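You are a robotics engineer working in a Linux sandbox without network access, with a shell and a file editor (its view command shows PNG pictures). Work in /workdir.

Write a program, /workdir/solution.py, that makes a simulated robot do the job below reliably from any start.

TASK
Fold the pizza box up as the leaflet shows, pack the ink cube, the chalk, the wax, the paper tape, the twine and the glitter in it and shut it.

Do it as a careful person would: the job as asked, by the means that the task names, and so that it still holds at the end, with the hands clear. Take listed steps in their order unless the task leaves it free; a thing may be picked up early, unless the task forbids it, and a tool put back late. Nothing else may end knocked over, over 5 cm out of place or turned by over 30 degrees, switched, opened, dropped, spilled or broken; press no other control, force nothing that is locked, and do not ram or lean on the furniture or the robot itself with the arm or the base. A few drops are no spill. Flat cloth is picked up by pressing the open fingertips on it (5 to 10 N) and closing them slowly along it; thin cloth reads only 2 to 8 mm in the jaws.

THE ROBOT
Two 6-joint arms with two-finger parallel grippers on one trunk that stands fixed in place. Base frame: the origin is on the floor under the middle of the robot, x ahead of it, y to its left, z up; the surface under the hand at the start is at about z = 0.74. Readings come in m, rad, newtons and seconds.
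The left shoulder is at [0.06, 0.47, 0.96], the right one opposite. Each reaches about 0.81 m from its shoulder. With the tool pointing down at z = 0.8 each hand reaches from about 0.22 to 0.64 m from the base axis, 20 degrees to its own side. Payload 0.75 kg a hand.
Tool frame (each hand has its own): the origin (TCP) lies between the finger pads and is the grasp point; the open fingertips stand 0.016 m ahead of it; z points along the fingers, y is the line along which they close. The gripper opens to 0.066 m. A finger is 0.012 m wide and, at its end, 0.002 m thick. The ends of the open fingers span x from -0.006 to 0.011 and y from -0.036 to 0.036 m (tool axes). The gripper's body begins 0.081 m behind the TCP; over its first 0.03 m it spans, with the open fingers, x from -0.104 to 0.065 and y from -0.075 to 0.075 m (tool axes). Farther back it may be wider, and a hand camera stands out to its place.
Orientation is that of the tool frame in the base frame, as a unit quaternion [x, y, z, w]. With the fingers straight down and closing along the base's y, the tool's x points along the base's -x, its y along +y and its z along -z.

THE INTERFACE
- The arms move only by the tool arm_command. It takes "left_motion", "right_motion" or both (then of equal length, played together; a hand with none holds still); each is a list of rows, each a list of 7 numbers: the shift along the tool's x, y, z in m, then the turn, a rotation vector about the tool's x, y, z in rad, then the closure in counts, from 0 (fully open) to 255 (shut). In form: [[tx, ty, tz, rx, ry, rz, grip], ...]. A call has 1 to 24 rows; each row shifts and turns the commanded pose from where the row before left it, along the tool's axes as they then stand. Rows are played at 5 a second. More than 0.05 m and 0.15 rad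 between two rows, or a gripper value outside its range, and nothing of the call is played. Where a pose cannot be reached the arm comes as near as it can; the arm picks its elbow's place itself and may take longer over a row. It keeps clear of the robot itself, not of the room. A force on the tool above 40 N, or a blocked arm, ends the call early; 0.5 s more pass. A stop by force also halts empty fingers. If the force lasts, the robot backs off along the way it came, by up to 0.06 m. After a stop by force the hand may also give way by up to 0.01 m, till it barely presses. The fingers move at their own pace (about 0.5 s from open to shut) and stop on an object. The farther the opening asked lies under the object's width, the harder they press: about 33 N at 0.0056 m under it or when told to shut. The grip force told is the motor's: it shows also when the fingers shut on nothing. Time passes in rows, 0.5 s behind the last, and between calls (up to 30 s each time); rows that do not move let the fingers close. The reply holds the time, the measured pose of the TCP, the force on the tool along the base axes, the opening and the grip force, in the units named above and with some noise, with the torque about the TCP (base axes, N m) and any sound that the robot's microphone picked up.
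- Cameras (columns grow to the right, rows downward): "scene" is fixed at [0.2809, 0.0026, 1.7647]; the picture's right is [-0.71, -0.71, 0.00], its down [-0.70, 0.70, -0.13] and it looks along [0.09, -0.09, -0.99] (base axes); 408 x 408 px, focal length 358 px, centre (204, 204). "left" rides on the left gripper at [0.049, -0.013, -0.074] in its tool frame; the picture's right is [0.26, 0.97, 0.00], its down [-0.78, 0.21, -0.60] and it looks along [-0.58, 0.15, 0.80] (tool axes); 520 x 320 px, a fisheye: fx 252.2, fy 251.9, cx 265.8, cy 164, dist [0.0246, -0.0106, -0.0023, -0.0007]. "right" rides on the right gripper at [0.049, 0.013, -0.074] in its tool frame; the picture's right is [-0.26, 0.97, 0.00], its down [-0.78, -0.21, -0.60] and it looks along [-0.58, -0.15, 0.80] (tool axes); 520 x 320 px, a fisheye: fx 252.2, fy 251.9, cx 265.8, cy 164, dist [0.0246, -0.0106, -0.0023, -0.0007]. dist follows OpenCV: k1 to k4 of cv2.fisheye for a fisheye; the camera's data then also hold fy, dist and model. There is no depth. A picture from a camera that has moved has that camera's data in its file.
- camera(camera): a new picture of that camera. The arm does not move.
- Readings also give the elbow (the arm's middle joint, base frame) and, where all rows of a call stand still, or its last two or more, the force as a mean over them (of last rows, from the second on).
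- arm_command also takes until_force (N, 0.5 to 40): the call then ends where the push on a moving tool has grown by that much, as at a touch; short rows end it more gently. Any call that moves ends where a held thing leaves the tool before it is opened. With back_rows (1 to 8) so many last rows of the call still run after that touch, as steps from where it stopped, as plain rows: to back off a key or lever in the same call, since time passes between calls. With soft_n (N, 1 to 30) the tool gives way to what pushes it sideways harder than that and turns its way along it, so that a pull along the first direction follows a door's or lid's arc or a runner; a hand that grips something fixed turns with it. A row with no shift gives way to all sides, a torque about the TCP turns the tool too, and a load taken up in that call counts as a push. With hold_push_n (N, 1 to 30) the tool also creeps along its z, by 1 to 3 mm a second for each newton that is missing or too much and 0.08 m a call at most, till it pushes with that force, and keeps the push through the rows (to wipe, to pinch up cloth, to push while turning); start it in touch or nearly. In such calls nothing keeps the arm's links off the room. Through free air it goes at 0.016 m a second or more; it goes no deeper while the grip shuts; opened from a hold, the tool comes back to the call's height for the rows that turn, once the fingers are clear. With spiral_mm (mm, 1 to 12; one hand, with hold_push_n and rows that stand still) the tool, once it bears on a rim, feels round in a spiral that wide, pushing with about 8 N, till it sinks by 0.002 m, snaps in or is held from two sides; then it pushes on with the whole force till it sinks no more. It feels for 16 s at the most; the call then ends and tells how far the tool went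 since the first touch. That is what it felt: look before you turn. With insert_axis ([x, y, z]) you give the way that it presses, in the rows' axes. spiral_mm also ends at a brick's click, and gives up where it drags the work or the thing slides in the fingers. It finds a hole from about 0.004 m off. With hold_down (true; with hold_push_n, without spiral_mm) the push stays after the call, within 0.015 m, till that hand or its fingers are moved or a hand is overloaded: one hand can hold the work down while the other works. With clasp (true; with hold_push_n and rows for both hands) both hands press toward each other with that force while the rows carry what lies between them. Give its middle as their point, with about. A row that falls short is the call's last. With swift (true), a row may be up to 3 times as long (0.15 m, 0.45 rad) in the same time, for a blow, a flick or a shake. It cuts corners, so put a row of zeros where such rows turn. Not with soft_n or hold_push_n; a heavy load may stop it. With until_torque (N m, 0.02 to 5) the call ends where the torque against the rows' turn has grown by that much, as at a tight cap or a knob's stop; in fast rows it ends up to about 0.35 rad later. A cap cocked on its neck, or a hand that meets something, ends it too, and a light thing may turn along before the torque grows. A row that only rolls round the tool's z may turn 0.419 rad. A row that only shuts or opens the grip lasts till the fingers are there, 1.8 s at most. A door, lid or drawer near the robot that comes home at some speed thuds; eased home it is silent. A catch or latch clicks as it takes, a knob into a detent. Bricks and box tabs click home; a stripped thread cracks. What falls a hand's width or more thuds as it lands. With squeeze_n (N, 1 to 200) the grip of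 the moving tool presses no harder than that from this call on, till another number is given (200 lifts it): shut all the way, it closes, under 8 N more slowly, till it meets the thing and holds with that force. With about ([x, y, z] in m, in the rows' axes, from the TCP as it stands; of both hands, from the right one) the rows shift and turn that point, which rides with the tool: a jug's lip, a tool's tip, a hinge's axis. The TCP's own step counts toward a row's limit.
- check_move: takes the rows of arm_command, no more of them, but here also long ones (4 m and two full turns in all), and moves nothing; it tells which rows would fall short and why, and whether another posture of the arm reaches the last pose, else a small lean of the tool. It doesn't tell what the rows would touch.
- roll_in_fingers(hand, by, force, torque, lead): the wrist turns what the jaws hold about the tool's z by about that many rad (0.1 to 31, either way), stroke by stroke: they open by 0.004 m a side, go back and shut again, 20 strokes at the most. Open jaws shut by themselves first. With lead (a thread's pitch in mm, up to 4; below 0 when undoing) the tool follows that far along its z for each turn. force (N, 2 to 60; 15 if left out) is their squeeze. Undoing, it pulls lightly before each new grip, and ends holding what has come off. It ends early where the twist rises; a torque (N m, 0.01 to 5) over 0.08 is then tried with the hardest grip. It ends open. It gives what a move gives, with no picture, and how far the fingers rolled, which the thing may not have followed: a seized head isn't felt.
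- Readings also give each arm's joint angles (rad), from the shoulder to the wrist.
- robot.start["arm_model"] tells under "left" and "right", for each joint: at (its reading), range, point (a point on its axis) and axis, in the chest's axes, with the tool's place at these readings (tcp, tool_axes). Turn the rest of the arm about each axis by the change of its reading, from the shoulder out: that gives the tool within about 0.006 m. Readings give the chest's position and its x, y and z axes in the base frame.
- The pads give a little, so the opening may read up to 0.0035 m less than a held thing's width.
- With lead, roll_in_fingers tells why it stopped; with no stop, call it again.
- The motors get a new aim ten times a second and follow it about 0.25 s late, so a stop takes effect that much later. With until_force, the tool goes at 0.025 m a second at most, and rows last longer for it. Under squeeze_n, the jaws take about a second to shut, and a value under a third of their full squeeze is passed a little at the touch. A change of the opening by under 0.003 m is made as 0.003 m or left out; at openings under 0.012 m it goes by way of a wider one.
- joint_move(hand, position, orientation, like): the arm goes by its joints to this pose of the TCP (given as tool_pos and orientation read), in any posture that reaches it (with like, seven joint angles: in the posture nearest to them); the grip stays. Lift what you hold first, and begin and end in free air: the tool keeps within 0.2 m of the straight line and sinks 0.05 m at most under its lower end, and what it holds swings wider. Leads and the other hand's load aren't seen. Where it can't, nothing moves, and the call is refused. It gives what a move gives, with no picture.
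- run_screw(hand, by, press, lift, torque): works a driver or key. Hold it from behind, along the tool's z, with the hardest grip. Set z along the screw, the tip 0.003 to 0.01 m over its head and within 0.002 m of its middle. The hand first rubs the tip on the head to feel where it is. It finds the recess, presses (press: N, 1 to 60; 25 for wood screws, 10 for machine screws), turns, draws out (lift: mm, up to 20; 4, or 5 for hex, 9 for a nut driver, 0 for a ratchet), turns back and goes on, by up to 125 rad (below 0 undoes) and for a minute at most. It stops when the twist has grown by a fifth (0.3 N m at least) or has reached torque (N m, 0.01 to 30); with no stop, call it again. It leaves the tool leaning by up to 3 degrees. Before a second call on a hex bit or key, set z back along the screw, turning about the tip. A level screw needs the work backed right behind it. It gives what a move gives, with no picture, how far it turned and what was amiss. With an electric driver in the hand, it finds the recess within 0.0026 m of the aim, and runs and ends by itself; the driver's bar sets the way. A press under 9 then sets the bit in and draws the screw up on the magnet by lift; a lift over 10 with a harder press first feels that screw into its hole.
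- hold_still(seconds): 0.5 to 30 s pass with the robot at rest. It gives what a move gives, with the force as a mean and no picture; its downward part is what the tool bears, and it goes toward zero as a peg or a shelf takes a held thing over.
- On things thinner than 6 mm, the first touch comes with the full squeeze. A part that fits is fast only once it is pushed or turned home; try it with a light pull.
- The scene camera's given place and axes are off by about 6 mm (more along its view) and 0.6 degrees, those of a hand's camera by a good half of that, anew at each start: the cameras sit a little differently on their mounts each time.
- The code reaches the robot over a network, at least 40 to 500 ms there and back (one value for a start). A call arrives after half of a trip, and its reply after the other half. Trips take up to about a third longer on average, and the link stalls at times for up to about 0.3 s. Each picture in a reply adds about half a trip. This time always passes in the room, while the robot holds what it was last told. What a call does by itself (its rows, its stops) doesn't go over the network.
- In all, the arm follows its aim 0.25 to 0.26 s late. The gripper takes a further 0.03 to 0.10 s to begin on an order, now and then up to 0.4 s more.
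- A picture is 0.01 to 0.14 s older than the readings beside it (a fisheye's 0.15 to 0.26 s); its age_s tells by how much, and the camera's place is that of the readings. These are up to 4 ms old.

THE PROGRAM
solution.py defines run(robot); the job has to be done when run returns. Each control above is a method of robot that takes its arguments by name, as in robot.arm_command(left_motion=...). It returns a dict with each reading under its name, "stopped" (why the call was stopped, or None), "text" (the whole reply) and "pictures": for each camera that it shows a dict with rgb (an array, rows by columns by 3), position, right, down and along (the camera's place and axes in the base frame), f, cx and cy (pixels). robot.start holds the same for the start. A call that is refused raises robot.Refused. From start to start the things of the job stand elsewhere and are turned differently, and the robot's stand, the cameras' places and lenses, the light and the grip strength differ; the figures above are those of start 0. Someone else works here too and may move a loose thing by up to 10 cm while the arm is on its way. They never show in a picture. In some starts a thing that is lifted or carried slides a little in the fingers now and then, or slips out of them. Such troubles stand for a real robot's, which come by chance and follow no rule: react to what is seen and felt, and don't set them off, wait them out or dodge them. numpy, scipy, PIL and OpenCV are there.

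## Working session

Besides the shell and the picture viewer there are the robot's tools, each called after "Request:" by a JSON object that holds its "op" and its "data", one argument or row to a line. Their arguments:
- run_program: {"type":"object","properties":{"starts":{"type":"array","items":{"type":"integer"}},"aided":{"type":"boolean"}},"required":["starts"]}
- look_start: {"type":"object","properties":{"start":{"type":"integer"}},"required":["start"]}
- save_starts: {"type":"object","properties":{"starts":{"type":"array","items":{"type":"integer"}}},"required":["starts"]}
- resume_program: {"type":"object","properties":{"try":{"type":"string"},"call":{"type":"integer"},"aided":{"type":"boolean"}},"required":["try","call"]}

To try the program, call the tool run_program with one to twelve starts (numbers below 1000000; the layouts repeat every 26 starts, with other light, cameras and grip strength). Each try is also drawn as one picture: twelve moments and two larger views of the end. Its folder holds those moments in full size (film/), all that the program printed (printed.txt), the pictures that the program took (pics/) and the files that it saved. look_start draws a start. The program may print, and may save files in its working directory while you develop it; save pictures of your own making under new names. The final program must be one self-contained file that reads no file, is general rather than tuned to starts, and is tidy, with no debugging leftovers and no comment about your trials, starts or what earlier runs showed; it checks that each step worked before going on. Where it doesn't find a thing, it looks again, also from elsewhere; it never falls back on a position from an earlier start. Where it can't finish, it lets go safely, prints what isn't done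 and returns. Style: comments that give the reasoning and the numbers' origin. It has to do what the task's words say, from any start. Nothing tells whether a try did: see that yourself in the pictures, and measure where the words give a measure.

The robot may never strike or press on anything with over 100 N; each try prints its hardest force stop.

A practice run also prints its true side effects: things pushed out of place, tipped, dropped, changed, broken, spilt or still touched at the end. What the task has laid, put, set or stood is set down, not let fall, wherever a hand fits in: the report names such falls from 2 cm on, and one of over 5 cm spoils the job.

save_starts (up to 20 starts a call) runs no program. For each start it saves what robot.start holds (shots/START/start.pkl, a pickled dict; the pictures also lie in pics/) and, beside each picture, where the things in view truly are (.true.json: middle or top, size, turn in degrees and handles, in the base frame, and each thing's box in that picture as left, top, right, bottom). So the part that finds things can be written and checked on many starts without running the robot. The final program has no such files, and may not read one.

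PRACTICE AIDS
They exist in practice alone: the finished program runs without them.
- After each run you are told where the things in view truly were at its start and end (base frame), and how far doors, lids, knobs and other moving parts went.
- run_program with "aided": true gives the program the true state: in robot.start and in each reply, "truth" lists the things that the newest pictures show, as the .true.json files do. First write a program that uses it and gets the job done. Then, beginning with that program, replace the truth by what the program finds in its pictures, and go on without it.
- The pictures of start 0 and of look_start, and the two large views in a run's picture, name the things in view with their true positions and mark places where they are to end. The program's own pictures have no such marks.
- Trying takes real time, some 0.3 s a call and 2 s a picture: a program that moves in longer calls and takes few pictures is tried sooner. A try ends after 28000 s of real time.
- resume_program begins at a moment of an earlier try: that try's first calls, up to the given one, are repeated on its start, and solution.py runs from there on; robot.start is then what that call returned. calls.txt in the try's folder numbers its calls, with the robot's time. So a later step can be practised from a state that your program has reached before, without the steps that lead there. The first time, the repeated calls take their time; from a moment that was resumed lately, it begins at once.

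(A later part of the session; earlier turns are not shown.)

View /workdir/odd.png

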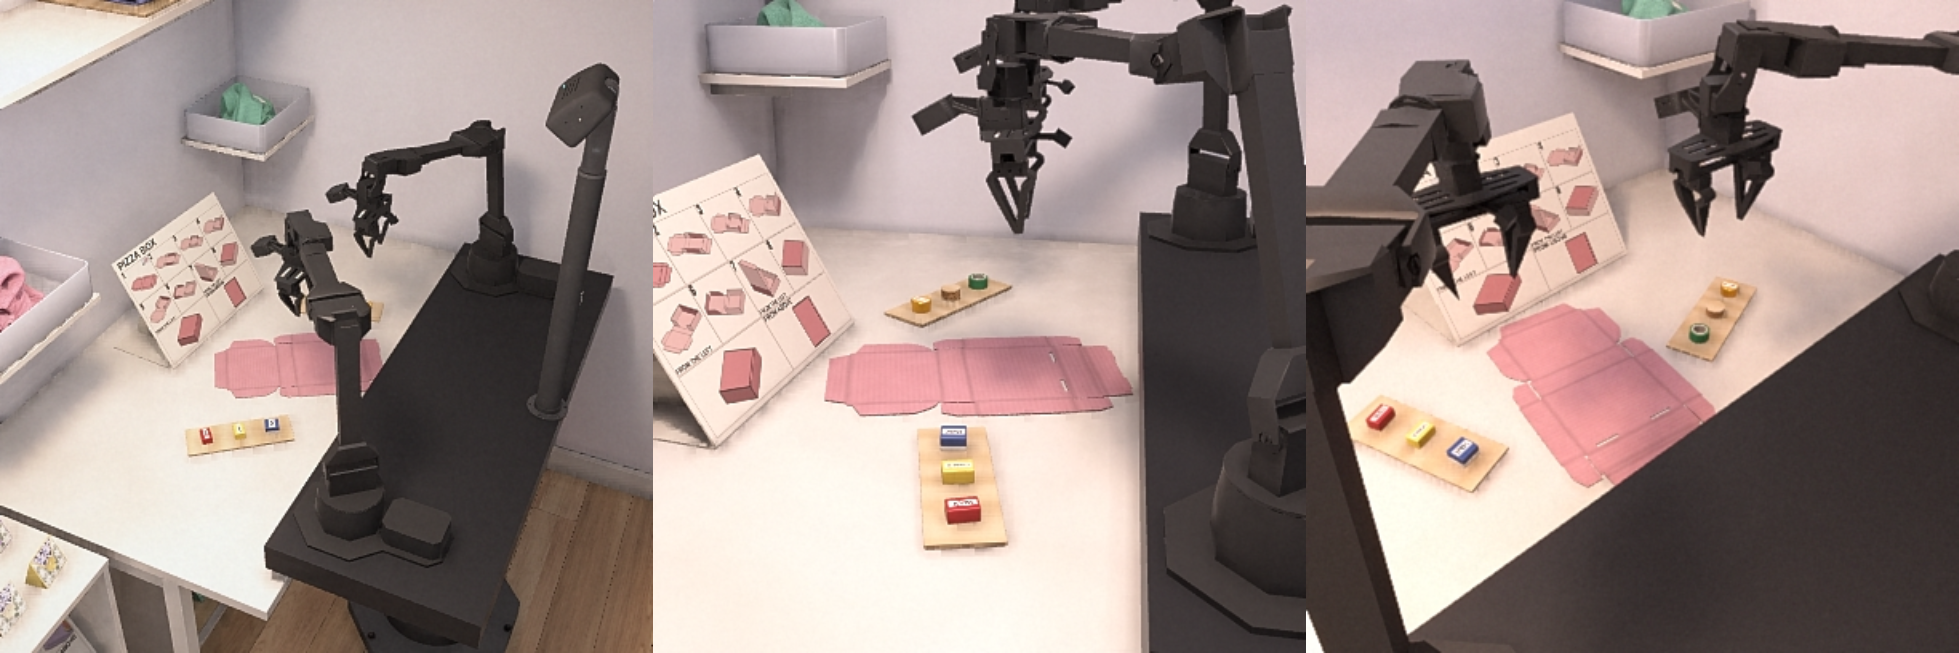

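```bash
cd /workdir && wc -l src/*.py && cat src/70_job.py
```

```text
    91 src/10_geom.py
   184 src/20_arm.py
   138 src/25_hull.py
   190 src/30_box.py
   148 src/40_vision.py
   168 src/42_top.py
   174 src/45_estimate.py
   109 src/50_hands.py
   408 src/60_strokes.py
   446 src/70_job.py
   350 src/80_fold.py
   207 src/85_pack.py
    84 src/90_run.py
   215 src/dbg.py
  2912 total


# ---------------------------------------------------------------- looking and getting about

class Workshop:
    """What the robot knows of the table, how it finds that out, and how the hands get about."""

    def __init__(self, robot):
        self.hands = Hands(robot)
        self.arms = list(self.hands.arms.values())
        self.estimate = Estimate(self.hands.arms)
        self.boards, self.leaflet = [], None
        self.casts = {"left": [], "right": [], "scene": []}
        self.loose, self.stowed = {}, {}                 # sightings of things: on the table, and in the box's own frame
        self.holder, self.pressure = None, HOLD          # the arm that presses the box down, and what it is told (N)

    @property
    def box(self):
        return self.estimate.box()

    def clutter(self, but=None):
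        """All that stands beside the box and in it."""
        boards = [line_of(corners[i], corners[i - 1], 0.005) for corners in self.boards for i in range(4)]
        things = [seen.foot + share * top_rim(thing)[0] @ about(UP, seen.yaw).T + UP * thing.height * MM
                  for thing, seen in self.things.items() if thing is not but for share in (1, 0.5)]
        leaflet = []
        if self.leaflet:                 # it leans back by a quarter of its height or more, and is 0.3 m high
            foot = line_of(*self.leaflet, 0.012)
            leaflet = [foot + h * (UP + 0.25 * toward(bearing(foot[-1] - foot[0]) - 90)) for h in np.arange(0, 0.3, 0.012)]
        return [Obstacle(np.vstack(parts), *room) for parts, room in
                ((boards, (0.005, -0.002)), (things, (0.008, 0.0)), (leaflet, (0.016, 0.005))) if parts]

    def obstacles(self, box, without=(), but=None):
        return self.clutter(but) + [Obstacle(box.standing([name for name in NAMES if name not in without]), 0.008)]

    def home(self, arm):
        """Over its own shoulder's side of the table, where it hides nothing from the scene camera."""
        return Aim(np.array([0.28, arm.side * 0.5, 0.95]), attitude(0, 0, 0), OPEN)

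    def travel(self, arm, end, more=()):
        """Bring a hand through free air to an aim, clear of the box, the other arm and any more obstacles."""
        if not arm.in_step or arm.solve([arm.goal])[1] < 0:
            with suppress(self.hands.robot.Refused):
                self.hands.jump(arm, arm.risen(arm.now, 0))
        other, start = self.hands.other(arm), arm.goal
        wide_berth = [obstacle.allowing(start) for obstacle in (
            *self.obstacles(self.box), arm_obstacle(other, [other.goal]), *more, Obstacle(self.box.standing(), 0.03))]

        def crossing(height, by_home):
            stops = [arm.risen(a, TABLE_Z + height - a.p[2]) for a in (start, end)]
            stops[1:1] = [self.home(arm)] * by_home
            return stops[:1] + [aim for a, b in zip(stops, stops[1:]) for aim in swing(arm, a, b._replace(width=end.width))]

        def cost(way, limit):
            total = max(crowding(arm, line(a, b, 0.02), wide_berth[:-1], limit) for a, b in ((start, way[0]), (way[-1], end)))
            return total + crowding(arm, through(way, 0.012), wide_berth, limit - total)

        found = cheapest([(height / 2 + 0.3 * by_home, crossing(height, by_home))
                          for height in (0, 0.08, 0.13, 0.18, 0.23) for by_home in (0, 1)], cost, 1, 2 * NO_ROOM)
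        if not found:
            raise Blocked(f"no free way for the {arm.name} hand")
        way = found[0][1]
        with suppress(FellShort):
            self.hands.follow({arm: line(start, way[0]) + way[1:] + line(way[-1], end)}, rest=1)
        if not arm.in_step or np.linalg.norm(arm.now.p - end.p) > 0.01:
            self.hands.jump(arm, end)
        self.estimate.drift(arm)

    def park(self, arm):
        if np.linalg.norm(arm.goal.p - self.home(arm).p) > 0.05:
            self.travel(arm, self.home(arm))

    def park_both(self):
        """Either hand may be in the other's way."""
        with suppress(Blocked):
            self.park(self.hands.left)
        self.park(self.hands.right)
        self.park(self.hands.left)

    def turn_to(self, arm, target, distance=0.1, roll=0, doubts=()):
        """Bring a hand's camera to where it shows the target beyond the open fingertips. The box may be in any of the
        states `doubts`."""
        card = Obstacle(np.vstack([self.box.bent(state).standing(carried_by(next(iter(state))) if state else NAMES) for state in ({}, *doubts)]), 0.03, 0.012)
        away, options = bearing(target - arm.chain.shoulder), []
        for lean, swerve, turned, more in product((10, 25, 40), (0, -30, 30), range(-180, 180, 45), (0, 0.04, 0.08)):
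            R = attitude(away + swerve, lean, away + swerve + turned)
            aim = Aim(target - R @ [-0.25, 0, 1] * (distance + more), R, OPEN)
            options.append((abs(wrap(swerve + turned - roll)) / 200 + lean / 300 + abs(swerve) / 300 + 5 * more, [aim]))
        self.park(self.hands.other(arm))
        _, aims = roomiest(arm, options, self.clutter() + [card])
        if aims is None:
            raise Failed(f"the {arm.name} hand finds no place to look from")
        self.travel(arm, aims[0], [card] if doubts else [])

    def shoot(self, camera):
        """A picture, from a hand only while that stands still, and its colours."""
        picture = self.hands.picture(camera)
        colours = Colours(picture, self.casts[camera])
        if camera != "scene" and self.hands.arms[camera].opening > OPEN - 0.001:
            self.estimate.see_fingers(camera, picture, colours)
        return picture, colours

    def look(self, arm, sought=(), reach=30):
        """Refine the belief by a hand's picture, and tell whether the box was made out in it. `sought` lists the
        states to try for creases that may lie far from the belief."""
        estimate, (picture, colours) = self.estimate, self.shoot(arm.name)
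        before = estimate.mean.copy(), estimate.cov.copy()
        loose = [name for state in sought[:1] for crease in state for name in carried_by(crease)]

        def misfits(box):
            """From above, a lid that stands open has much the outline of a shut one; its label tells them apart."""
            return lid_misfits(view, box, colours) if sought and "lid" in sought[0] else 0

        mean, cov, view, share = estimate.fit(arm.name, picture, colours, reach, [name for name in NAMES if name not in loose])
        if sought:
            box = estimate.box(mean)
            estimate.expect(max(sought, key=lambda state: edge_score(view, box.bent(state), colours, NAMES) - 3 * misfits(box.bent(state))), 3)
            mean, cov, view, share = estimate.fit(arm.name, picture, colours, reach)
        box = estimate.box(mean)
        made_out = share > 0.5 and misfits(box) < 10 and (not sought or edge_score(view, box, colours, loose) >= 6)
        estimate.believe(*((mean, cov) if made_out else before))
        return made_out

    def nearest_arm(self, point):
        return min(self.arms, key=lambda arm: np.linalg.norm(point - arm.chain.shoulder))

    def measure(self, sought, arm=None):
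        """Find the angles of some creases: by a hand that is over them, else from other places."""
        if arm and self.look(arm, sought):
            return
        self.withdraw()
        self.survey(sought)
        self.estimate.loosen(0.003, 1)                   # from above, a wrong angle passes for a shift of the box
        first = next(iter(sought[0]))
        for roll in (0, 70, -70):
            middle = self.box.on(first, RINGS[first].mean(0))
            self.turn_to(self.nearest_arm(middle), middle, 0.08, roll, some(sought, 12))
            if self.look(self.nearest_arm(middle), sought):
                return
        raise Failed(f"the {first} is not to be made out")

    def watch(self, turns_tried=range(-24, 25, 4), sought=()):
        """Find the box in a picture from the scene camera, as it is believed or in one of some states. Tells whether it
        is no longer where it was believed."""
        estimate, (picture, colours) = self.estimate, self.shoot("scene")
        view = estimate.view("scene", picture)
        found = [(*find_box(view, colours, self.box.bent(state), turns_tried), state) for state in ({}, *sought)]
        move, score, still, _, state = max(found, key=lambda find: find[3] - 50 * bool(find[4]))
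        estimate.expect(state, 6)
        moved = score > still + 0.1 and score > 0.3
        if moved:
            estimate.loosen(0.02, 6, move)
            estimate.believe(*estimate.fit("scene", picture, colours, 5)[:2])
        return moved

    def survey(self, sought=()):
        """With both hands out of the way, find all that is on the table."""
        self.park_both()
        self.watch(range(-60, 61, 3), some(sought, 5))
        estimate, (picture, colours) = self.estimate, self.shoot("scene")
        estimate.unsettle(sought[0] if sought else [], 10)
        mean, cov, view, share = estimate.fit("scene", picture, colours, 5)
        if share < 0.4:
            raise Failed("the box is not to be seen")
        estimate.believe(mean, cov)
        self.boards = find_boards(view, colours)
        self.leaflet = find_leaflet(view, colours, box_outlines(self.box) + self.boards) or self.leaflet
        for thing in THINGS:
            if thing not in self.stowed:
                places = [(corners.mean(0), 0.14) for corners in self.boards]
                seen = max((find_thing(view, colours, thing, *place) for place in places), key=lambda s: s.score, default=None)
                if seen is None or seen.score < 0.3:
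                    seen = find_thing(view, colours, thing, np.array([0.42, 0, TABLE_Z]), 0.5)
                self.loose[thing] = seen

    @property
    def things(self):
        """Where each thing is believed to be. Those in the box move with it."""
        box = self.box
        return {**self.loose, **{thing: seen._replace(foot=box.at(*seen.foot), yaw=seen.yaw + box.yaw) for thing, seen in self.stowed.items()}}

    def note(self, thing, seen):
        box = self.box
        self.stowed.pop(thing, None)
        self.loose[thing] = seen
        if depth_in("floor", box.local(seen.foot)) > 0:
            self.stowed[thing] = seen._replace(foot=box.local(seen.foot), yaw=seen.yaw - box.yaw)

    def packed(self, thing):
        """Whether a thing was last seen on the box's floor, clear of where the flap (x) and the wings (y) will go."""
        seen = self.things[thing]
        rim = self.box.local(seen.foot + top_rim(thing)[0] @ about(UP, seen.yaw).T)
        return seen.score > 0 and -52 < rim[:, 0].min() and rim[:, 0].max() < 64 and np.abs(rim[:, 1]).max() < 78

    def calibrate(self):
        """Learn each arm's errors from views of the flat blank, nearer and nearer and with the wrist turned."""
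        for arm in self.arms:
            for x, distance, roll in ((30, 0.2, 0), (60, 0.14, 80), (-20, 0.11, -80), (20, 0.09, 0)):
                self.turn_to(arm, self.box.at(x, 50 * arm.side, 0), distance, roll)
                self.look(arm, reach=45)

    # -- holding the box down

    def hold(self, arm, aims):
        """Press the box down with the shut fingertips; the aims were made for the box as it is believed now."""
        box = self.box
        self.travel(arm, aims[0])
        self.look(arm)
        self.holder, self.pressure = arm, HOLD
        self.press(arm, box.carry(aims, self.box)[-1])

    def press(self, arm, aim):
        """Come down on something and push as the aim asks, counting from where the fingers truly meet it."""
        near, way = line(arm.goal, raised(aim, 0.006)), unit(aim.push)
        self.hands.follow({arm: near + line(near[-1], aim._replace(push=None), 0.003) + [aim._replace(push=f * way) for f in (3, 6)]})
        arm.set_out(arm.now)
        self.hands.follow({arm: [staying(push) for push in np.linspace(8 * way, aim.push, 4)[1:]]})

    def braced(self, arm, aims):
        """Both hands' parts when one pushes on the box. The one that holds it down keeps its pressure up, and pushes
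        back in the direction in which its turret is soft; the table's friction bears the rest."""
        holder, hardest = self.holder, max((np.linalg.norm(aim.push) for aim in aims if aim.push is not None), default=0)
        wanted = np.clip(hardest + 10, HOLD - 4, HOLD)
        self.pressure = np.clip(self.pressure + np.clip(0.5 * (wanted - holder.force[2]), -4, 3), HOLD - 10, HOLD + 8)
        soft = unit(np.cross(UP, holder.goal.p - holder.chain.shoulder))
        backs = [0 if aim.push is None else -0.65 * aim.push @ soft for aim in aims]
        return {arm: aims, holder: [staying(back * soft - self.pressure * UP) for back in backs]}

    def push(self, arm, aims):
        self.hands.follow(self.braced(arm, aims))
        if self.holder.force[2] < 10:                    # the robot has let both hands go slack without a word
            self.hands.start_anew()
            raise Failed("the hands have lost their hold")

    def let_go(self):
        arm, self.holder = self.holder, None
        if arm:
            lifted = raised(arm.goal, 0.008)
            self.hands.follow({arm: [raised(arm.goal, 0.003), lifted] + line(lifted, backed(arm.goal, 0.06))})

    def withdraw(self):
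        """After a mishap: ease all pushes, let go of any card and lift both hands straight out, over all that may stand."""
        self.holder, top = None, TABLE_Z + (0.19 if self.box.angles["back"] > 20 else 0.1)
        for arm in self.arms:
            with suppress(Failed, self.hands.robot.Refused):
                here = arm.now._replace(width=min(OPEN, arm.opening + 0.012) if arm.opening > 0.001 else 0.0)
                if here.p[2] < top:
                    out = arm.risen(backed(here, 0.02), 0.04)
                    self.hands.follow({arm: [here]}, rest=3, squeeze_n=200)
                    self.hands.move(arm, out, step=0.01)
                    self.hands.move(arm, arm.risen(out, top - out.p[2]))
        self.estimate.loosen(0.01, 5)
        self.estimate.unsettle(self.estimate.bent(), 4)


# ---------------------------------------------------------------- planning

Plan = namedtuple("Plan", "total stroke helps box")
# The slides that are weighed: along x and y, and the turn in degrees.
SLIDES = np.array(list(product(np.arange(-8, 9) * 0.015, np.arange(-7, 8) * 0.015, range(-56, 57, 8))))
Slide = namedtuple("Slide", "move bow")


def slide_way(slide, count):
    """So many moves along a slide. Turning, the blank needs more depth than at either end, so the way may bow
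    toward the robot."""
    shares = np.linspace(0, 1, count)
    return np.outer(shares, slide.move) - np.outer(np.sin(np.pi * shares), [slide.bow, 0, 0])


def off_centre(y):
    """What it costs the packing when the box is not midway between the arms."""
    return 60 * np.maximum(0, np.abs(y) - 0.01)


def slid(points, box, moves):
    """Points that ride with the box, after each of these moves."""
    return (points - box.origin) @ turns(UP, np.radians(-moves[:, 2])) + (box.origin + moves * [1, 1, 0])[:, None]


def corners_of(points):
    """The points that span the others as seen from above."""
    return points[cv2.convexHull(np.float32(points[:, :2]), returnPoints=False)[:, 0]]


def strain(arm, options, box, moves):
    """For each move of the box, the rough cost of an arm's best option (price, aims): by its reach and the base plate."""
    best = np.full(len(moves), np.inf)
    for price, aims in options:
        wrists = slid(np.array([aim.p + aim.R @ arm.chain.wrist_in_tool for aim in aims]), box, moves)
        room = arm.chain.span - np.linalg.norm(wrists - arm.chain.shoulder, axis=-1).max(1)
        points = np.vstack([hand_points(aim) for aim in aims])
        gap = slid(corners_of(points[points[:, 2] < PLATE_Z + 0.01]), box, moves)[..., 0].min(1) - PLATE_X
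        pushes = [slid(np.array([aim.p, aim.p + aim.push]), box, moves) for aim in aims if aim.push is not None]
        lag = np.max([arm.chain.lag(ends[:, 0], ends[:, 1] - ends[:, 0]) for ends in pushes], 0, initial=0)
        best = np.minimum(best, price + tight(room / 0.03) + tight(gap / 0.02) + overtaxed(lag))
    return best


class Planner(Workshop):
    """Picks the stroke for each step, and slides the box to where both hands have room for it."""

    def __init__(self, robot):
        super().__init__(robot)
        self.tried = Counter()                           # how often each manner of stroke has been begun

    def plan(self, box, strokes):
        """The stroke, with the other hand's part in it, that leaves the most room with the box in this pose."""
        best, still = Plan(NO_ROOM, None, None, box), self.obstacles(box, strokes[0].touches)
        # Card may lie under the base plate's overhang, but it cannot rise there.
        overhung = tight((strokes[0].card(box)[:, 0].min() - PLATE_X) / 0.015)
        good = [pair for arm in self.arms for pair in cheapest([(s.price + overhung, s) for s in strokes if s.arm is arm],
                                                               lambda s, limit: crowding(arm, s.outline(box), still, limit), 3)]
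        for total, stroke in sorted(good, key=lambda pair: pair[0]):
            other, helps = self.hands.other(stroke.arm), []
            for options, card, working in stroke.helps(box, other) if total < best.total else []:
                obstacles = [arm_obstacle(stroke.arm, working), Obstacle(card, 0.008), *stroke.hazards(box), *still[:-1]]
                more, aims = roomiest(other, options, obstacles, best.total - total)
                total, helps = total + more, helps + [aims]
            if total < best.total:
                best = Plan(total, stroke, helps, box)
        return best

    def gaps(self, box, moves):
        """For each move, the room (m) between the box and all beside it. Flat card can pass 4 cm under the base plate."""
        others = np.vstack([obstacle.points for obstacle in self.clutter()])
        others = others[(others[:, 2] < TABLE_Z + 0.03) & (np.abs(box.local(others)[:, :2]) > [69, 86]).any(1)][::2]
        seen_from_box = np.float32((others - box.origin - moves[:, None] * [1, 1, 0]) @ turns(UP, np.radians(moves[:, 2])) + box.origin)
        gaps = [slid(corners_of(points), box, moves)[..., 0].min(1) - PLATE_X + under
                for points, under in ((np.vstack(box_outlines(box)), 0.04), (box.standing(), -0.01)) if len(points)]
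        for names in (carried_by("lid"), set(NAMES) - set(carried_by("lid"))):
            points = np.vstack([box.on(name, RINGS[name]) for name in names])
            points = np.float32(points[points[:, 2] < TABLE_Z + 0.04, :2])
            if len(points) > 20:
                hull = cv2.approxPolyDP(cv2.convexHull(points), 0.001, True)[:, 0]
                normals = np.float32([unit([b[1] - a[1], a[0] - b[0]]) for a, b in zip(hull, np.roll(hull, -1, 0))])
                gaps.append((seen_from_box[..., :2] @ normals.T - (normals * hull).sum(1)).max(-1).min(-1))
        return np.min(gaps, 0)

    def grip_for(self, box, slide):
        """The cost, the arm and the aim for pinching a side wall and sliding the box by it."""
        best, lid = (NO_ROOM, None, None), Obstacle(box.standing(carried_by("back")), 0.008)
        for arm in self.arms:
            if box.angles["side" + arm.mark] > 65:
                options = []
                for price, aim in side_grips(box, arm):
                    way = [box.carry([aim], box.slid(move))[0] for move in slide_way(slide, 4)]
                    options.append((price + lid.price(hand_gap(aim, lid.points)), [raised(aim, 0.05), *way, raised(way[-1], 0.05)]))
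                total, aims = roomiest(arm, options, self.clutter(), best[0])
                best = (total, arm, aims[1]) if aims else best
        return best

    def better_place(self, strokes, now, centred):
        """The slide after which a step costs least, if that is under what it costs now."""
        box = self.box

        def guess(moves):
            least = np.inf
            for arm in {stroke.arm for stroke in strokes}:
                own, other = [s for s in strokes if s.arm is arm], self.hands.other(arm)
                helps = min(own, key=lambda s: s.price).helps(box, other)
                least = np.minimum(least, strain(arm, [(s.price, s.outline(box)) for s in own], box, moves)
                                   + sum(strain(other, options[::max(1, len(options) // 40) | 1], box, moves) for options, _, _ in helps))
            return least + centred * off_centre(box.origin[1] + moves[:, 1])

        return self.best_slide(guess, lambda move: self.plan(box.slid(move), strokes).total
                               + centred * off_centre(box.origin[1] + move[1]), now)

    def best_slide(self, guess, cost, now):
        """The slide with the least cost(move), if that is under the cost now. guess(moves) ranks many moves roughly."""
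        box = self.box
        gaps, least = self.gaps(box, SLIDES), min(0.003, self.gaps(box, np.zeros((1, 3)))[0] - 0.002)
        moves, gaps = SLIDES[gaps > least], gaps[gaps > least]
        # Square and midway between the arms, the box is more likely to suit the steps after this one, too.
        rough = (guess(moves) + 0.5 * tight((gaps - least) / (0.016 - least)) + np.abs(box.origin[1] + moves[:, 1])
                 + np.abs(box.yaw + moves[:, 2]) / 150 + 0.3 * np.linalg.norm(moves[:, :2], axis=1))
        best, tried = (now, None), []
        for move in moves[np.argsort(rough)[:300]]:
            if len(tried) >= (3 if best[0] < 1.5 else 10):
                break
            if any((np.abs(move - old) < [0.02, 0.02, 10]).all() for old in tried):
                continue
            slides = (Slide(move, bow) for bow in (0, 0.015, 0.03, 0.045))
            slide = next((slide for slide in slides if self.gaps(box, slide_way(slide, 12)).min() > least), None)
            if slide:
                tried.append(move)
                effort = 0.3 + 0.3 * self.grip_for(box, slide)[0]
                if effort < 1.2:
                    total = cost(move) + effort
                    best = (total, slide) if total < best[0] else best
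        return best[1]

    def slide(self, slide):
        """Take the box by a side wall and slide it over the table."""
        hands, planned = self.hands, self.box
        _, arm, grip = self.grip_for(planned, slide)
        self.park(hands.other(arm))
        self.arrive(arm, raised(grip._replace(width=OPEN), 0.05))
        box, end = self.box, planned.slid(slide.move)
        grip, = planned.carry([grip], box)
        move = np.array([*(end.origin - box.origin)[:2], end.yaw - box.yaw])
        hands.move(arm, grip, step=0.015)
        hands.follow({arm: [grip._replace(width=0.0)]}, rest=4, squeeze_n=15)
        if arm.opening < 0.0005:
            raise Failed("the fingers missed the side wall")
        way = slide_way(slide._replace(move=move), 6 + int(max((np.linalg.norm(move[:2]) + slide.bow) / 0.01, abs(move[2]) / 3)))
        hands.follow({arm: [box.carry([grip._replace(width=0.0)], box.slid(step))[0] for step in way]})
        self.estimate.loosen(0.005, 3, move)
        hands.follow({arm: [arm.goal._replace(width=0.03)]}, rest=2, squeeze_n=200)
        hands.move(arm, raised(arm.goal._replace(width=OPEN), 0.05), rest=1)
        self.look(arm)

    def arrive(self, arm, aim):
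        """Go to where a hand starts work on the box, and make sure that the box is still there."""
        self.travel(arm, aim)
        if self.watch():
            raise Failed("the box has been moved")
        if not self.look(arm):
            raise Failed(f"the {arm.name} hand does not make out the box")

    def arrange(self, strokes, centred=False):
        """The plan for a step, with the box slid to a better place if the room is scant here."""
        for stroke in strokes:                           # what has failed is best tried in another way
            stroke.price += 0.3 * self.tried[stroke.manner]
        plan = self.plan(self.box, strokes)
        for enough in (1.4, 2.0):
            cost = plan.total + centred * off_centre(self.box.origin[1])
            slide = self.better_place(strokes, cost, centred) if cost > enough else None
            if slide is None:
                break
            self.slide(slide)
            plan = self.plan(self.box, strokes)
        if plan.stroke is None:
            raise NoRoom("the hands have no room for it")
        return plan

    def get_ready(self, strokes):
        """Plan a step, hold the box down and bring the working hand over its start."""
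        self.let_go()
        plan = self.arrange(strokes)
        arm = plan.stroke.arm
        self.tried[plan.stroke.manner] += 1
        self.park(arm)
        self.hold(self.hands.other(arm), plan.box.carry(plan.helps[0], self.box))
        self.arrive(arm, plan.stroke.outline(self.box)[0])
        return plan
```

```bash
cd /workdir && cat src/90_run.py && cat src/42_top.py
```

```text
# ---------------------------------------------------------------- the job

# What is to be done, how, the test of whether it is, and the creases to look for again after a mishap.
Step = namedtuple("Step", "what act done sought")


class Job(Packer):

    TRIES = 6

    def bent_to(self, least):
        return lambda: all(self.box.angles[name] >= degrees for name, degrees in least.items())

    def flap_step(self, what, name, arms, stations, wanted, least):
        return Step(f"fold the {what} up", partial(self.fold_flap, name, arms, stations, wanted),
                    self.bent_to({name: least}), states({name: range(0, 130, 3)}))

    def ear_step(self, ear, arm):
        name, side = ear + arm.mark, "side" + arm.mark
        return Step(f"fold the {arm.name} {ear} in", partial(self.fold_ear, name, arm),
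                    self.bent_to({name: 75, side: 72}), states({name: range(-12, 110, 8), side: range(60, 91, 6)}))

    def steps(self, arms):
        """The leaflet's steps, with the packing before the last; of each pair that of the first arm comes first."""
        anywhere, rolled = (0, -25, 25, -50, 50), self.bent_to({"front": 80, "top": 70, "inner": 70})
        return (
            [self.flap_step(arm.name + " side", "side" + arm.mark, [arm], anywhere, 84, 75) for arm in arms]
            + [self.ear_step(ear, arm) for arm in arms for ear in ("front ear", "back ear")]
            + [Step("raise the front wall", self.raise_front, self.bent_to({"front": 30}), RAISED),
               Step("roll the front wall over and lock it", self.roll_front, lambda: self.clicked() and rolled(), ROLLED + UNROLLED)]
            # A wing that leans outward would land on the side wall. The flap is to press against the front wall.
            + [self.flap_step(arm.name + " wing", "wing" + arm.mark, [arm], (184, 164, 204), 95, 88) for arm in arms]
            + [self.flap_step("lid's flap", "flap", self.arms, anywhere, 64, 55),
               Step("raise the back wall", self.raise_back, self.bent_to({"back": 30}), OPENED),
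               Step("make room for the lid", self.make_room, None, OPENED)]
            + [Step(f"pack the {thing.name}", partial(self.pack, thing), partial(self.packed, thing), OPENED) for thing in THINGS]
            + [Step("see that all is in the box", self.take_stock, None, OPENED),
               Step("shut the lid", self.shut_lid, self.is_shut, SHUT + UNSHUT)])

    def get_bearings(self):
        for arm in self.arms:
            self.hands.jump(arm, self.home(arm))
        self.survey()
        self.calibrate()
        self.survey()

    def carry_out(self, step):
        """Do a step till it is seen to be done; after each mishap, with the hands withdrawn, look at everything anew."""
        for count in range(self.TRIES):
            try:
                if count and step.sought:
                    self.measure(step.sought)
                elif count:
                    self.withdraw()
                    self.survey()
                if not (step.done and step.done()):
                    step.act()
                if not step.done or step.done():
                    return True
                print(f"{step.what}: not as it should be yet")
            except (Failed, self.hands.robot.Refused) as why:
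                print(f"{step.what}: {why}")
        return False

    def do(self):
        """Gives the steps that are not done."""
        if not self.carry_out(Step("find the box and the things", self.get_bearings, None, None)):
            return self.steps(self.arms)
        # The side that is folded second has the first in the way of the holding hand, so the easier one comes first.
        steps = self.steps(sorted(self.arms, key=lambda arm: self.plan(self.box, FlapStroke.options([arm], "side" + arm.mark, 147, (0,))).total))
        while steps and self.carry_out(steps[0]):
            steps.pop(0)
        return steps


def run(robot):
    job = Job(robot)
    left = job.do()
    job.withdraw()
    with suppress(Failed, robot.Refused):
        job.park_both()
    print("Not done: " + "; ".join(step.what for step in left) if left else "The box is folded, packed and shut.")


# ---------------------------------------------------------------- the table from above

BOARD = np.array([0.24, 0.085, 0.008])   # the two boards that the things lie on, as measured in pictures


class Chart:
    """A picture redrawn as the map of a level plane: columns along x, rows along y, one every `step` metres."""

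    def __init__(self, view, z=TABLE_Z, low=(0.12, -0.62), high=(0.92, 0.62), step=0.003):
        self.view, self.z, self.low, self.step = view, z, np.array(low), step
        x, y = (np.arange(a, b, step) for a, b in zip(low, high))
        self.points = np.stack(np.broadcast_arrays(x, y[:, None], z), -1)
        self.uv = view.project(self.points)

    def of(self, image):
        return sample(image, self.uv)

    def cells(self, points):
        """Where points at any height show on the map."""
        eye = self.view.position
        on_plane = eye + (points - eye) * (eye[2] - self.z) / (eye[2] - points[..., 2:])
        return (on_plane[..., :2] - self.low) / self.step

    def mask(self, outlines):
        mask = np.zeros(self.uv.shape[:2], np.uint8)
        for outline in outlines:
            cv2.fillPoly(mask, [np.int32(np.round(self.cells(outline) * 8))], 1, shift=3)
        return mask

    def match(self, evidence, outlines, pivot, turns_tried):
        """The move (x, y, degrees about the pivot) that best lays a shape on evidence between 1 (for it) and -1
        (against it), with nothing for it in a margin around; the score of that move, and that of none."""
        best, still = (-np.inf, None), 0.0
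        for degrees in turns_tried:
            mask = self.mask([(outline - pivot) @ about(UP, degrees).T + pivot for outline in outlines])
            wider = cv2.dilate(mask, disc(4))
            x, y, width, height = cv2.boundingRect(wider)
            kernel = np.float32(2.0 * mask - wider)[y:y + height, x:x + width] / wider.sum()
            scores = cv2.filter2D(evidence, -1, kernel, borderType=cv2.BORDER_CONSTANT)
            here = np.array([x + width // 2, y + height // 2])
            _, score, _, there = cv2.minMaxLoc(scores)
            best = max(best, (score, [*(there - here) * self.step, degrees]), key=lambda pair: pair[0])
            still = scores[here[1], here[0]] if degrees == 0 else still
        return np.array(best[1]), best[0], still


def box_outlines(box):
    return [box.on(name, RINGS[name]) for name in NAMES]


def find_box(view, colours, box, turns_tried):
    """The move that lays the box best on what is pink in the scene picture, its score, that of no move, and how much
    pink it then accounts for. Only the last compares between shapes: a shut box fits an open one's lid, too."""
    chart = Chart(view)
    evidence = chart.of(np.clip((colours.pink - 0.17) / 0.1, -1, 1) * colours.free)
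    move, score, still = chart.match(evidence, box_outlines(box), box.origin, turns_tried)
    return move, score, still, evidence[chart.mask(box_outlines(box.slid(move))) > 0].sum()


def rectangle(length, width):
    return np.array([(-1, -1, 0), (1, -1, 0), (1, 1, 0), (-1, 1, 0)]) * [length / 2, width / 2, 0]


def find_boards(view, colours):
    """The corners of the two boards' tops. Wood is warmer than the table, and not pink."""
    chart, middle = Chart(view, TABLE_Z + BOARD[2]), np.array([0.45, 0, TABLE_Z + BOARD[2]])
    wood = np.where(colours.pink > 0.17, -1, np.clip((colours.warm - 0.13) / 0.06, -1, 1)) * colours.free
    evidence, boards = chart.of(np.float32(wood)), []
    evidence[chart.points[..., 0] > 0.72] = -1
    for _ in range(2):
        move, score, _ = chart.match(evidence, [middle + rectangle(*BOARD[:2])], middle, np.arange(-90, 90, 2))
        if score > 0.45:
            boards.append(middle + [*move[:2], 0] + rectangle(*BOARD[:2]) @ about(UP, move[2]).T)
            evidence[chart.mask(boards) > 0] = -1
    return boards


def find_leaflet(view, colours, known):
    """The ends of the leaflet's foot. It is as white as the table, but full of thin dark lines, most of them level."""
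    chart = Chart(view)
    lines = cv2.morphologyEx(colours.light, cv2.MORPH_BLACKHAT, disc(2)) / colours.light
    unknown = (cv2.dilate(chart.mask(known), disc(3)) == 0) & (chart.points[..., 0] > 0.5)
    ink = unknown & (chart.of(lines * colours.free) > 0.06)
    parts = cv2.connectedComponents(cv2.dilate(np.uint8(ink), disc(6)))[1]
    sheet = unknown & (parts == np.bincount(parts[ink], minlength=1).argmax())
    strokes, drawings = chart.points[sheet & ink], chart.points[sheet & (chart.of(colours.pink * colours.free) > 0.25)]
    if len(strokes) < 500 or len(drawings) < 100:
        return None
    skew = max(range(-30, 31), key=lambda a: (np.bincount(np.int32(strokes @ toward(a) / 0.004)) ** 2).sum())
    back, along = toward(skew), toward(skew + 90)
    foot = np.percentile(drawings @ back, 0.3) - 0.022       # the lowest drawing shows this far beyond the foot
    return [foot * back + end * along + TABLE_Z * UP for end in np.percentile(strokes @ along, [0, 100])]


# Length, width (0 for a round thing) and height in mm; the colour of the top as log(red / green) and
# log(blue / green); and that of its middle and of its side where they tell it from shade or wood. All as measured in
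# pictures.
Thing = namedtuple("Thing", "name length width height tint middle side", defaults=[None, None])
WHITE, WOOD, PINK = (-0.03, 0.04), (0.08, -0.15), (0.31, 0.07)
THINGS = [Thing("ink cube", 32, 32, 19, (-0.23, 0.49), WHITE), Thing("chalk", 36, 24, 18, (0.03, -0.62), WHITE),
          Thing("wax", 36, 24, 18, (0.9, 0.07), WHITE), Thing("paper tape", 35, 0, 18, (-0.55, -0.33)),
          Thing("twine", 34, 0, 19, WOOD, WOOD, (0.32, -0.36)), Thing("glitter", 34, 0, 19, (0.19, -0.68), WHITE)]
Sighting = namedtuple("Sighting", "score foot yaw")      # foot: the middle of the thing's underside


def top_rim(thing):
    """Points around a thing's top and the outward normals there, from its middle and with its length along x."""
    if not thing.width:
        normals = np.array([toward(a) for a in range(0, 360, 15)])
        return normals * thing.length / 2 * MM, normals
    normals = np.repeat([toward(a) for a in range(0, 360, 90)], 6, 0)
    points = normals + np.cross(UP, normals) * np.tile(np.linspace(-0.8, 0.8, 6), 4)[:, None]
    return points * [thing.length / 2 * MM, thing.width / 2 * MM, 0], normals


def find_thing(view, colours, thing, near, radius, taken=()):
    """The best sighting of a thing that stands as high as `near`, within `radius` of it and not where others do. It
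    scores by the share of the rim that has the thing's colour inside and an edge on it."""
    tint = np.log(colours.rgb[..., ::2] / colours.rgb[..., 1:2])
    pixel = np.linalg.norm(near - view.position) / view.picture["f"]
    # Shade deepens a colour; blur thins it with the label's white or the board's wood, the more so from afar.
    weakest = np.interp(pixel, [1 * MM, 2.5 * MM], [0.6, 0.35])
    shades = [np.multiply(thing.tint, s) + np.multiply(WOOD, (1 - s) * w)
              for s in np.geomspace(weakest, 1.5, 10) for w in ((0, 0.7) if s < 1 else (0,))]
    off = np.min([np.abs(tint - shade).max(-1) / (0.03 + 0.1 * np.linalg.norm(shade)) for shade in shades], 0)
    alike = np.float32(np.clip(2 - off, 0, 1) * (np.abs(tint - PINK).max(-1) > 0.08))
    logs, top = np.float32(np.log(colours.rgb)), thing.height * MM * UP

    def shows(colour, points):
        return np.clip(2 - np.abs(sample(tint, view.project(points)) - colour).max(-1) / 0.1, 0, 1)

    def edge_at(rims, gaps):
        inner, outer = (sample(logs, view.project(rims + way * gaps)) for way in (-1, 1))
        return np.abs(outer - inner).max(-1) * (outer[..., 0] > 0)

    def scores(feet, yaw, gap):
        points, normals = (part @ about(UP, yaw).T for part in top_rim(thing))
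        rims = feet[:, None] + points
        facing = ((view.position - rims) * normals).sum(-1) / np.linalg.norm(view.position - near)
        # Glare can bleach all of a top but its rounded edge.
        inside = np.maximum(*(sample(alike, view.project(rims + top - normals * max(mm * MM, pixel))) for mm in (0.9, 2.5)))
        edge = np.maximum(edge_at(rims + top, gap * normals), edge_at(rims, gap * normals) * (facing > 0))
        score = (inside * edge ** 2 / (edge ** 2 + 0.05 ** 2)).mean(1)
        if thing.middle and pixel < 1.5 * MM:
            score *= 0.5 + 0.5 * shows(thing.middle, feet[:, None] + top + 0.2 * points[::4]).mean(1)
        if thing.side and pixel < 1.5 * MM:
            weights = np.clip(facing / 0.1 - 1, 0, 1)
            score *= 0.5 + 0.5 * ((weights * shows(thing.side, rims + top / 2)).sum(1) + 0.8) / (weights.sum(1) + 1)
        for other in taken:
            score *= np.linalg.norm((feet - other)[:, :2], axis=1) > 0.02
        return score

    def best(feet, yaws, gap):
        table = np.array([scores(feet, yaw, max(gap, pixel)) for yaw in yaws])
        i, j = np.unravel_index(table.argmax(), table.shape)
        return Sighting(table[i, j], feet[j], yaws[i])

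    chart = Chart(view, near[2] + top[2], near[:2] - radius, near[:2] + radius)
    yaws = np.arange(0, 180, 15) if thing.width else [0]
    patch = cv2.blur(chart.of(alike), (11, 11)) - 0.7 * cv2.blur(chart.of(alike), (21, 21))
    likely = np.argsort(-patch, axis=None)[:6000 // len(yaws)]
    found = best(chart.points.reshape(-1, 3)[likely] - top, yaws, 2 * MM)
    for step in (1.5, 0.5):
        around = np.array([(x, y, 0) for x, y in product(range(-2, 3), repeat=2)]) * step * MM
        found = best(found.foot + around, found.yaw + 3 * step * np.arange(-2, 3) if thing.width else [0], 1.2 * MM)
    return found
```

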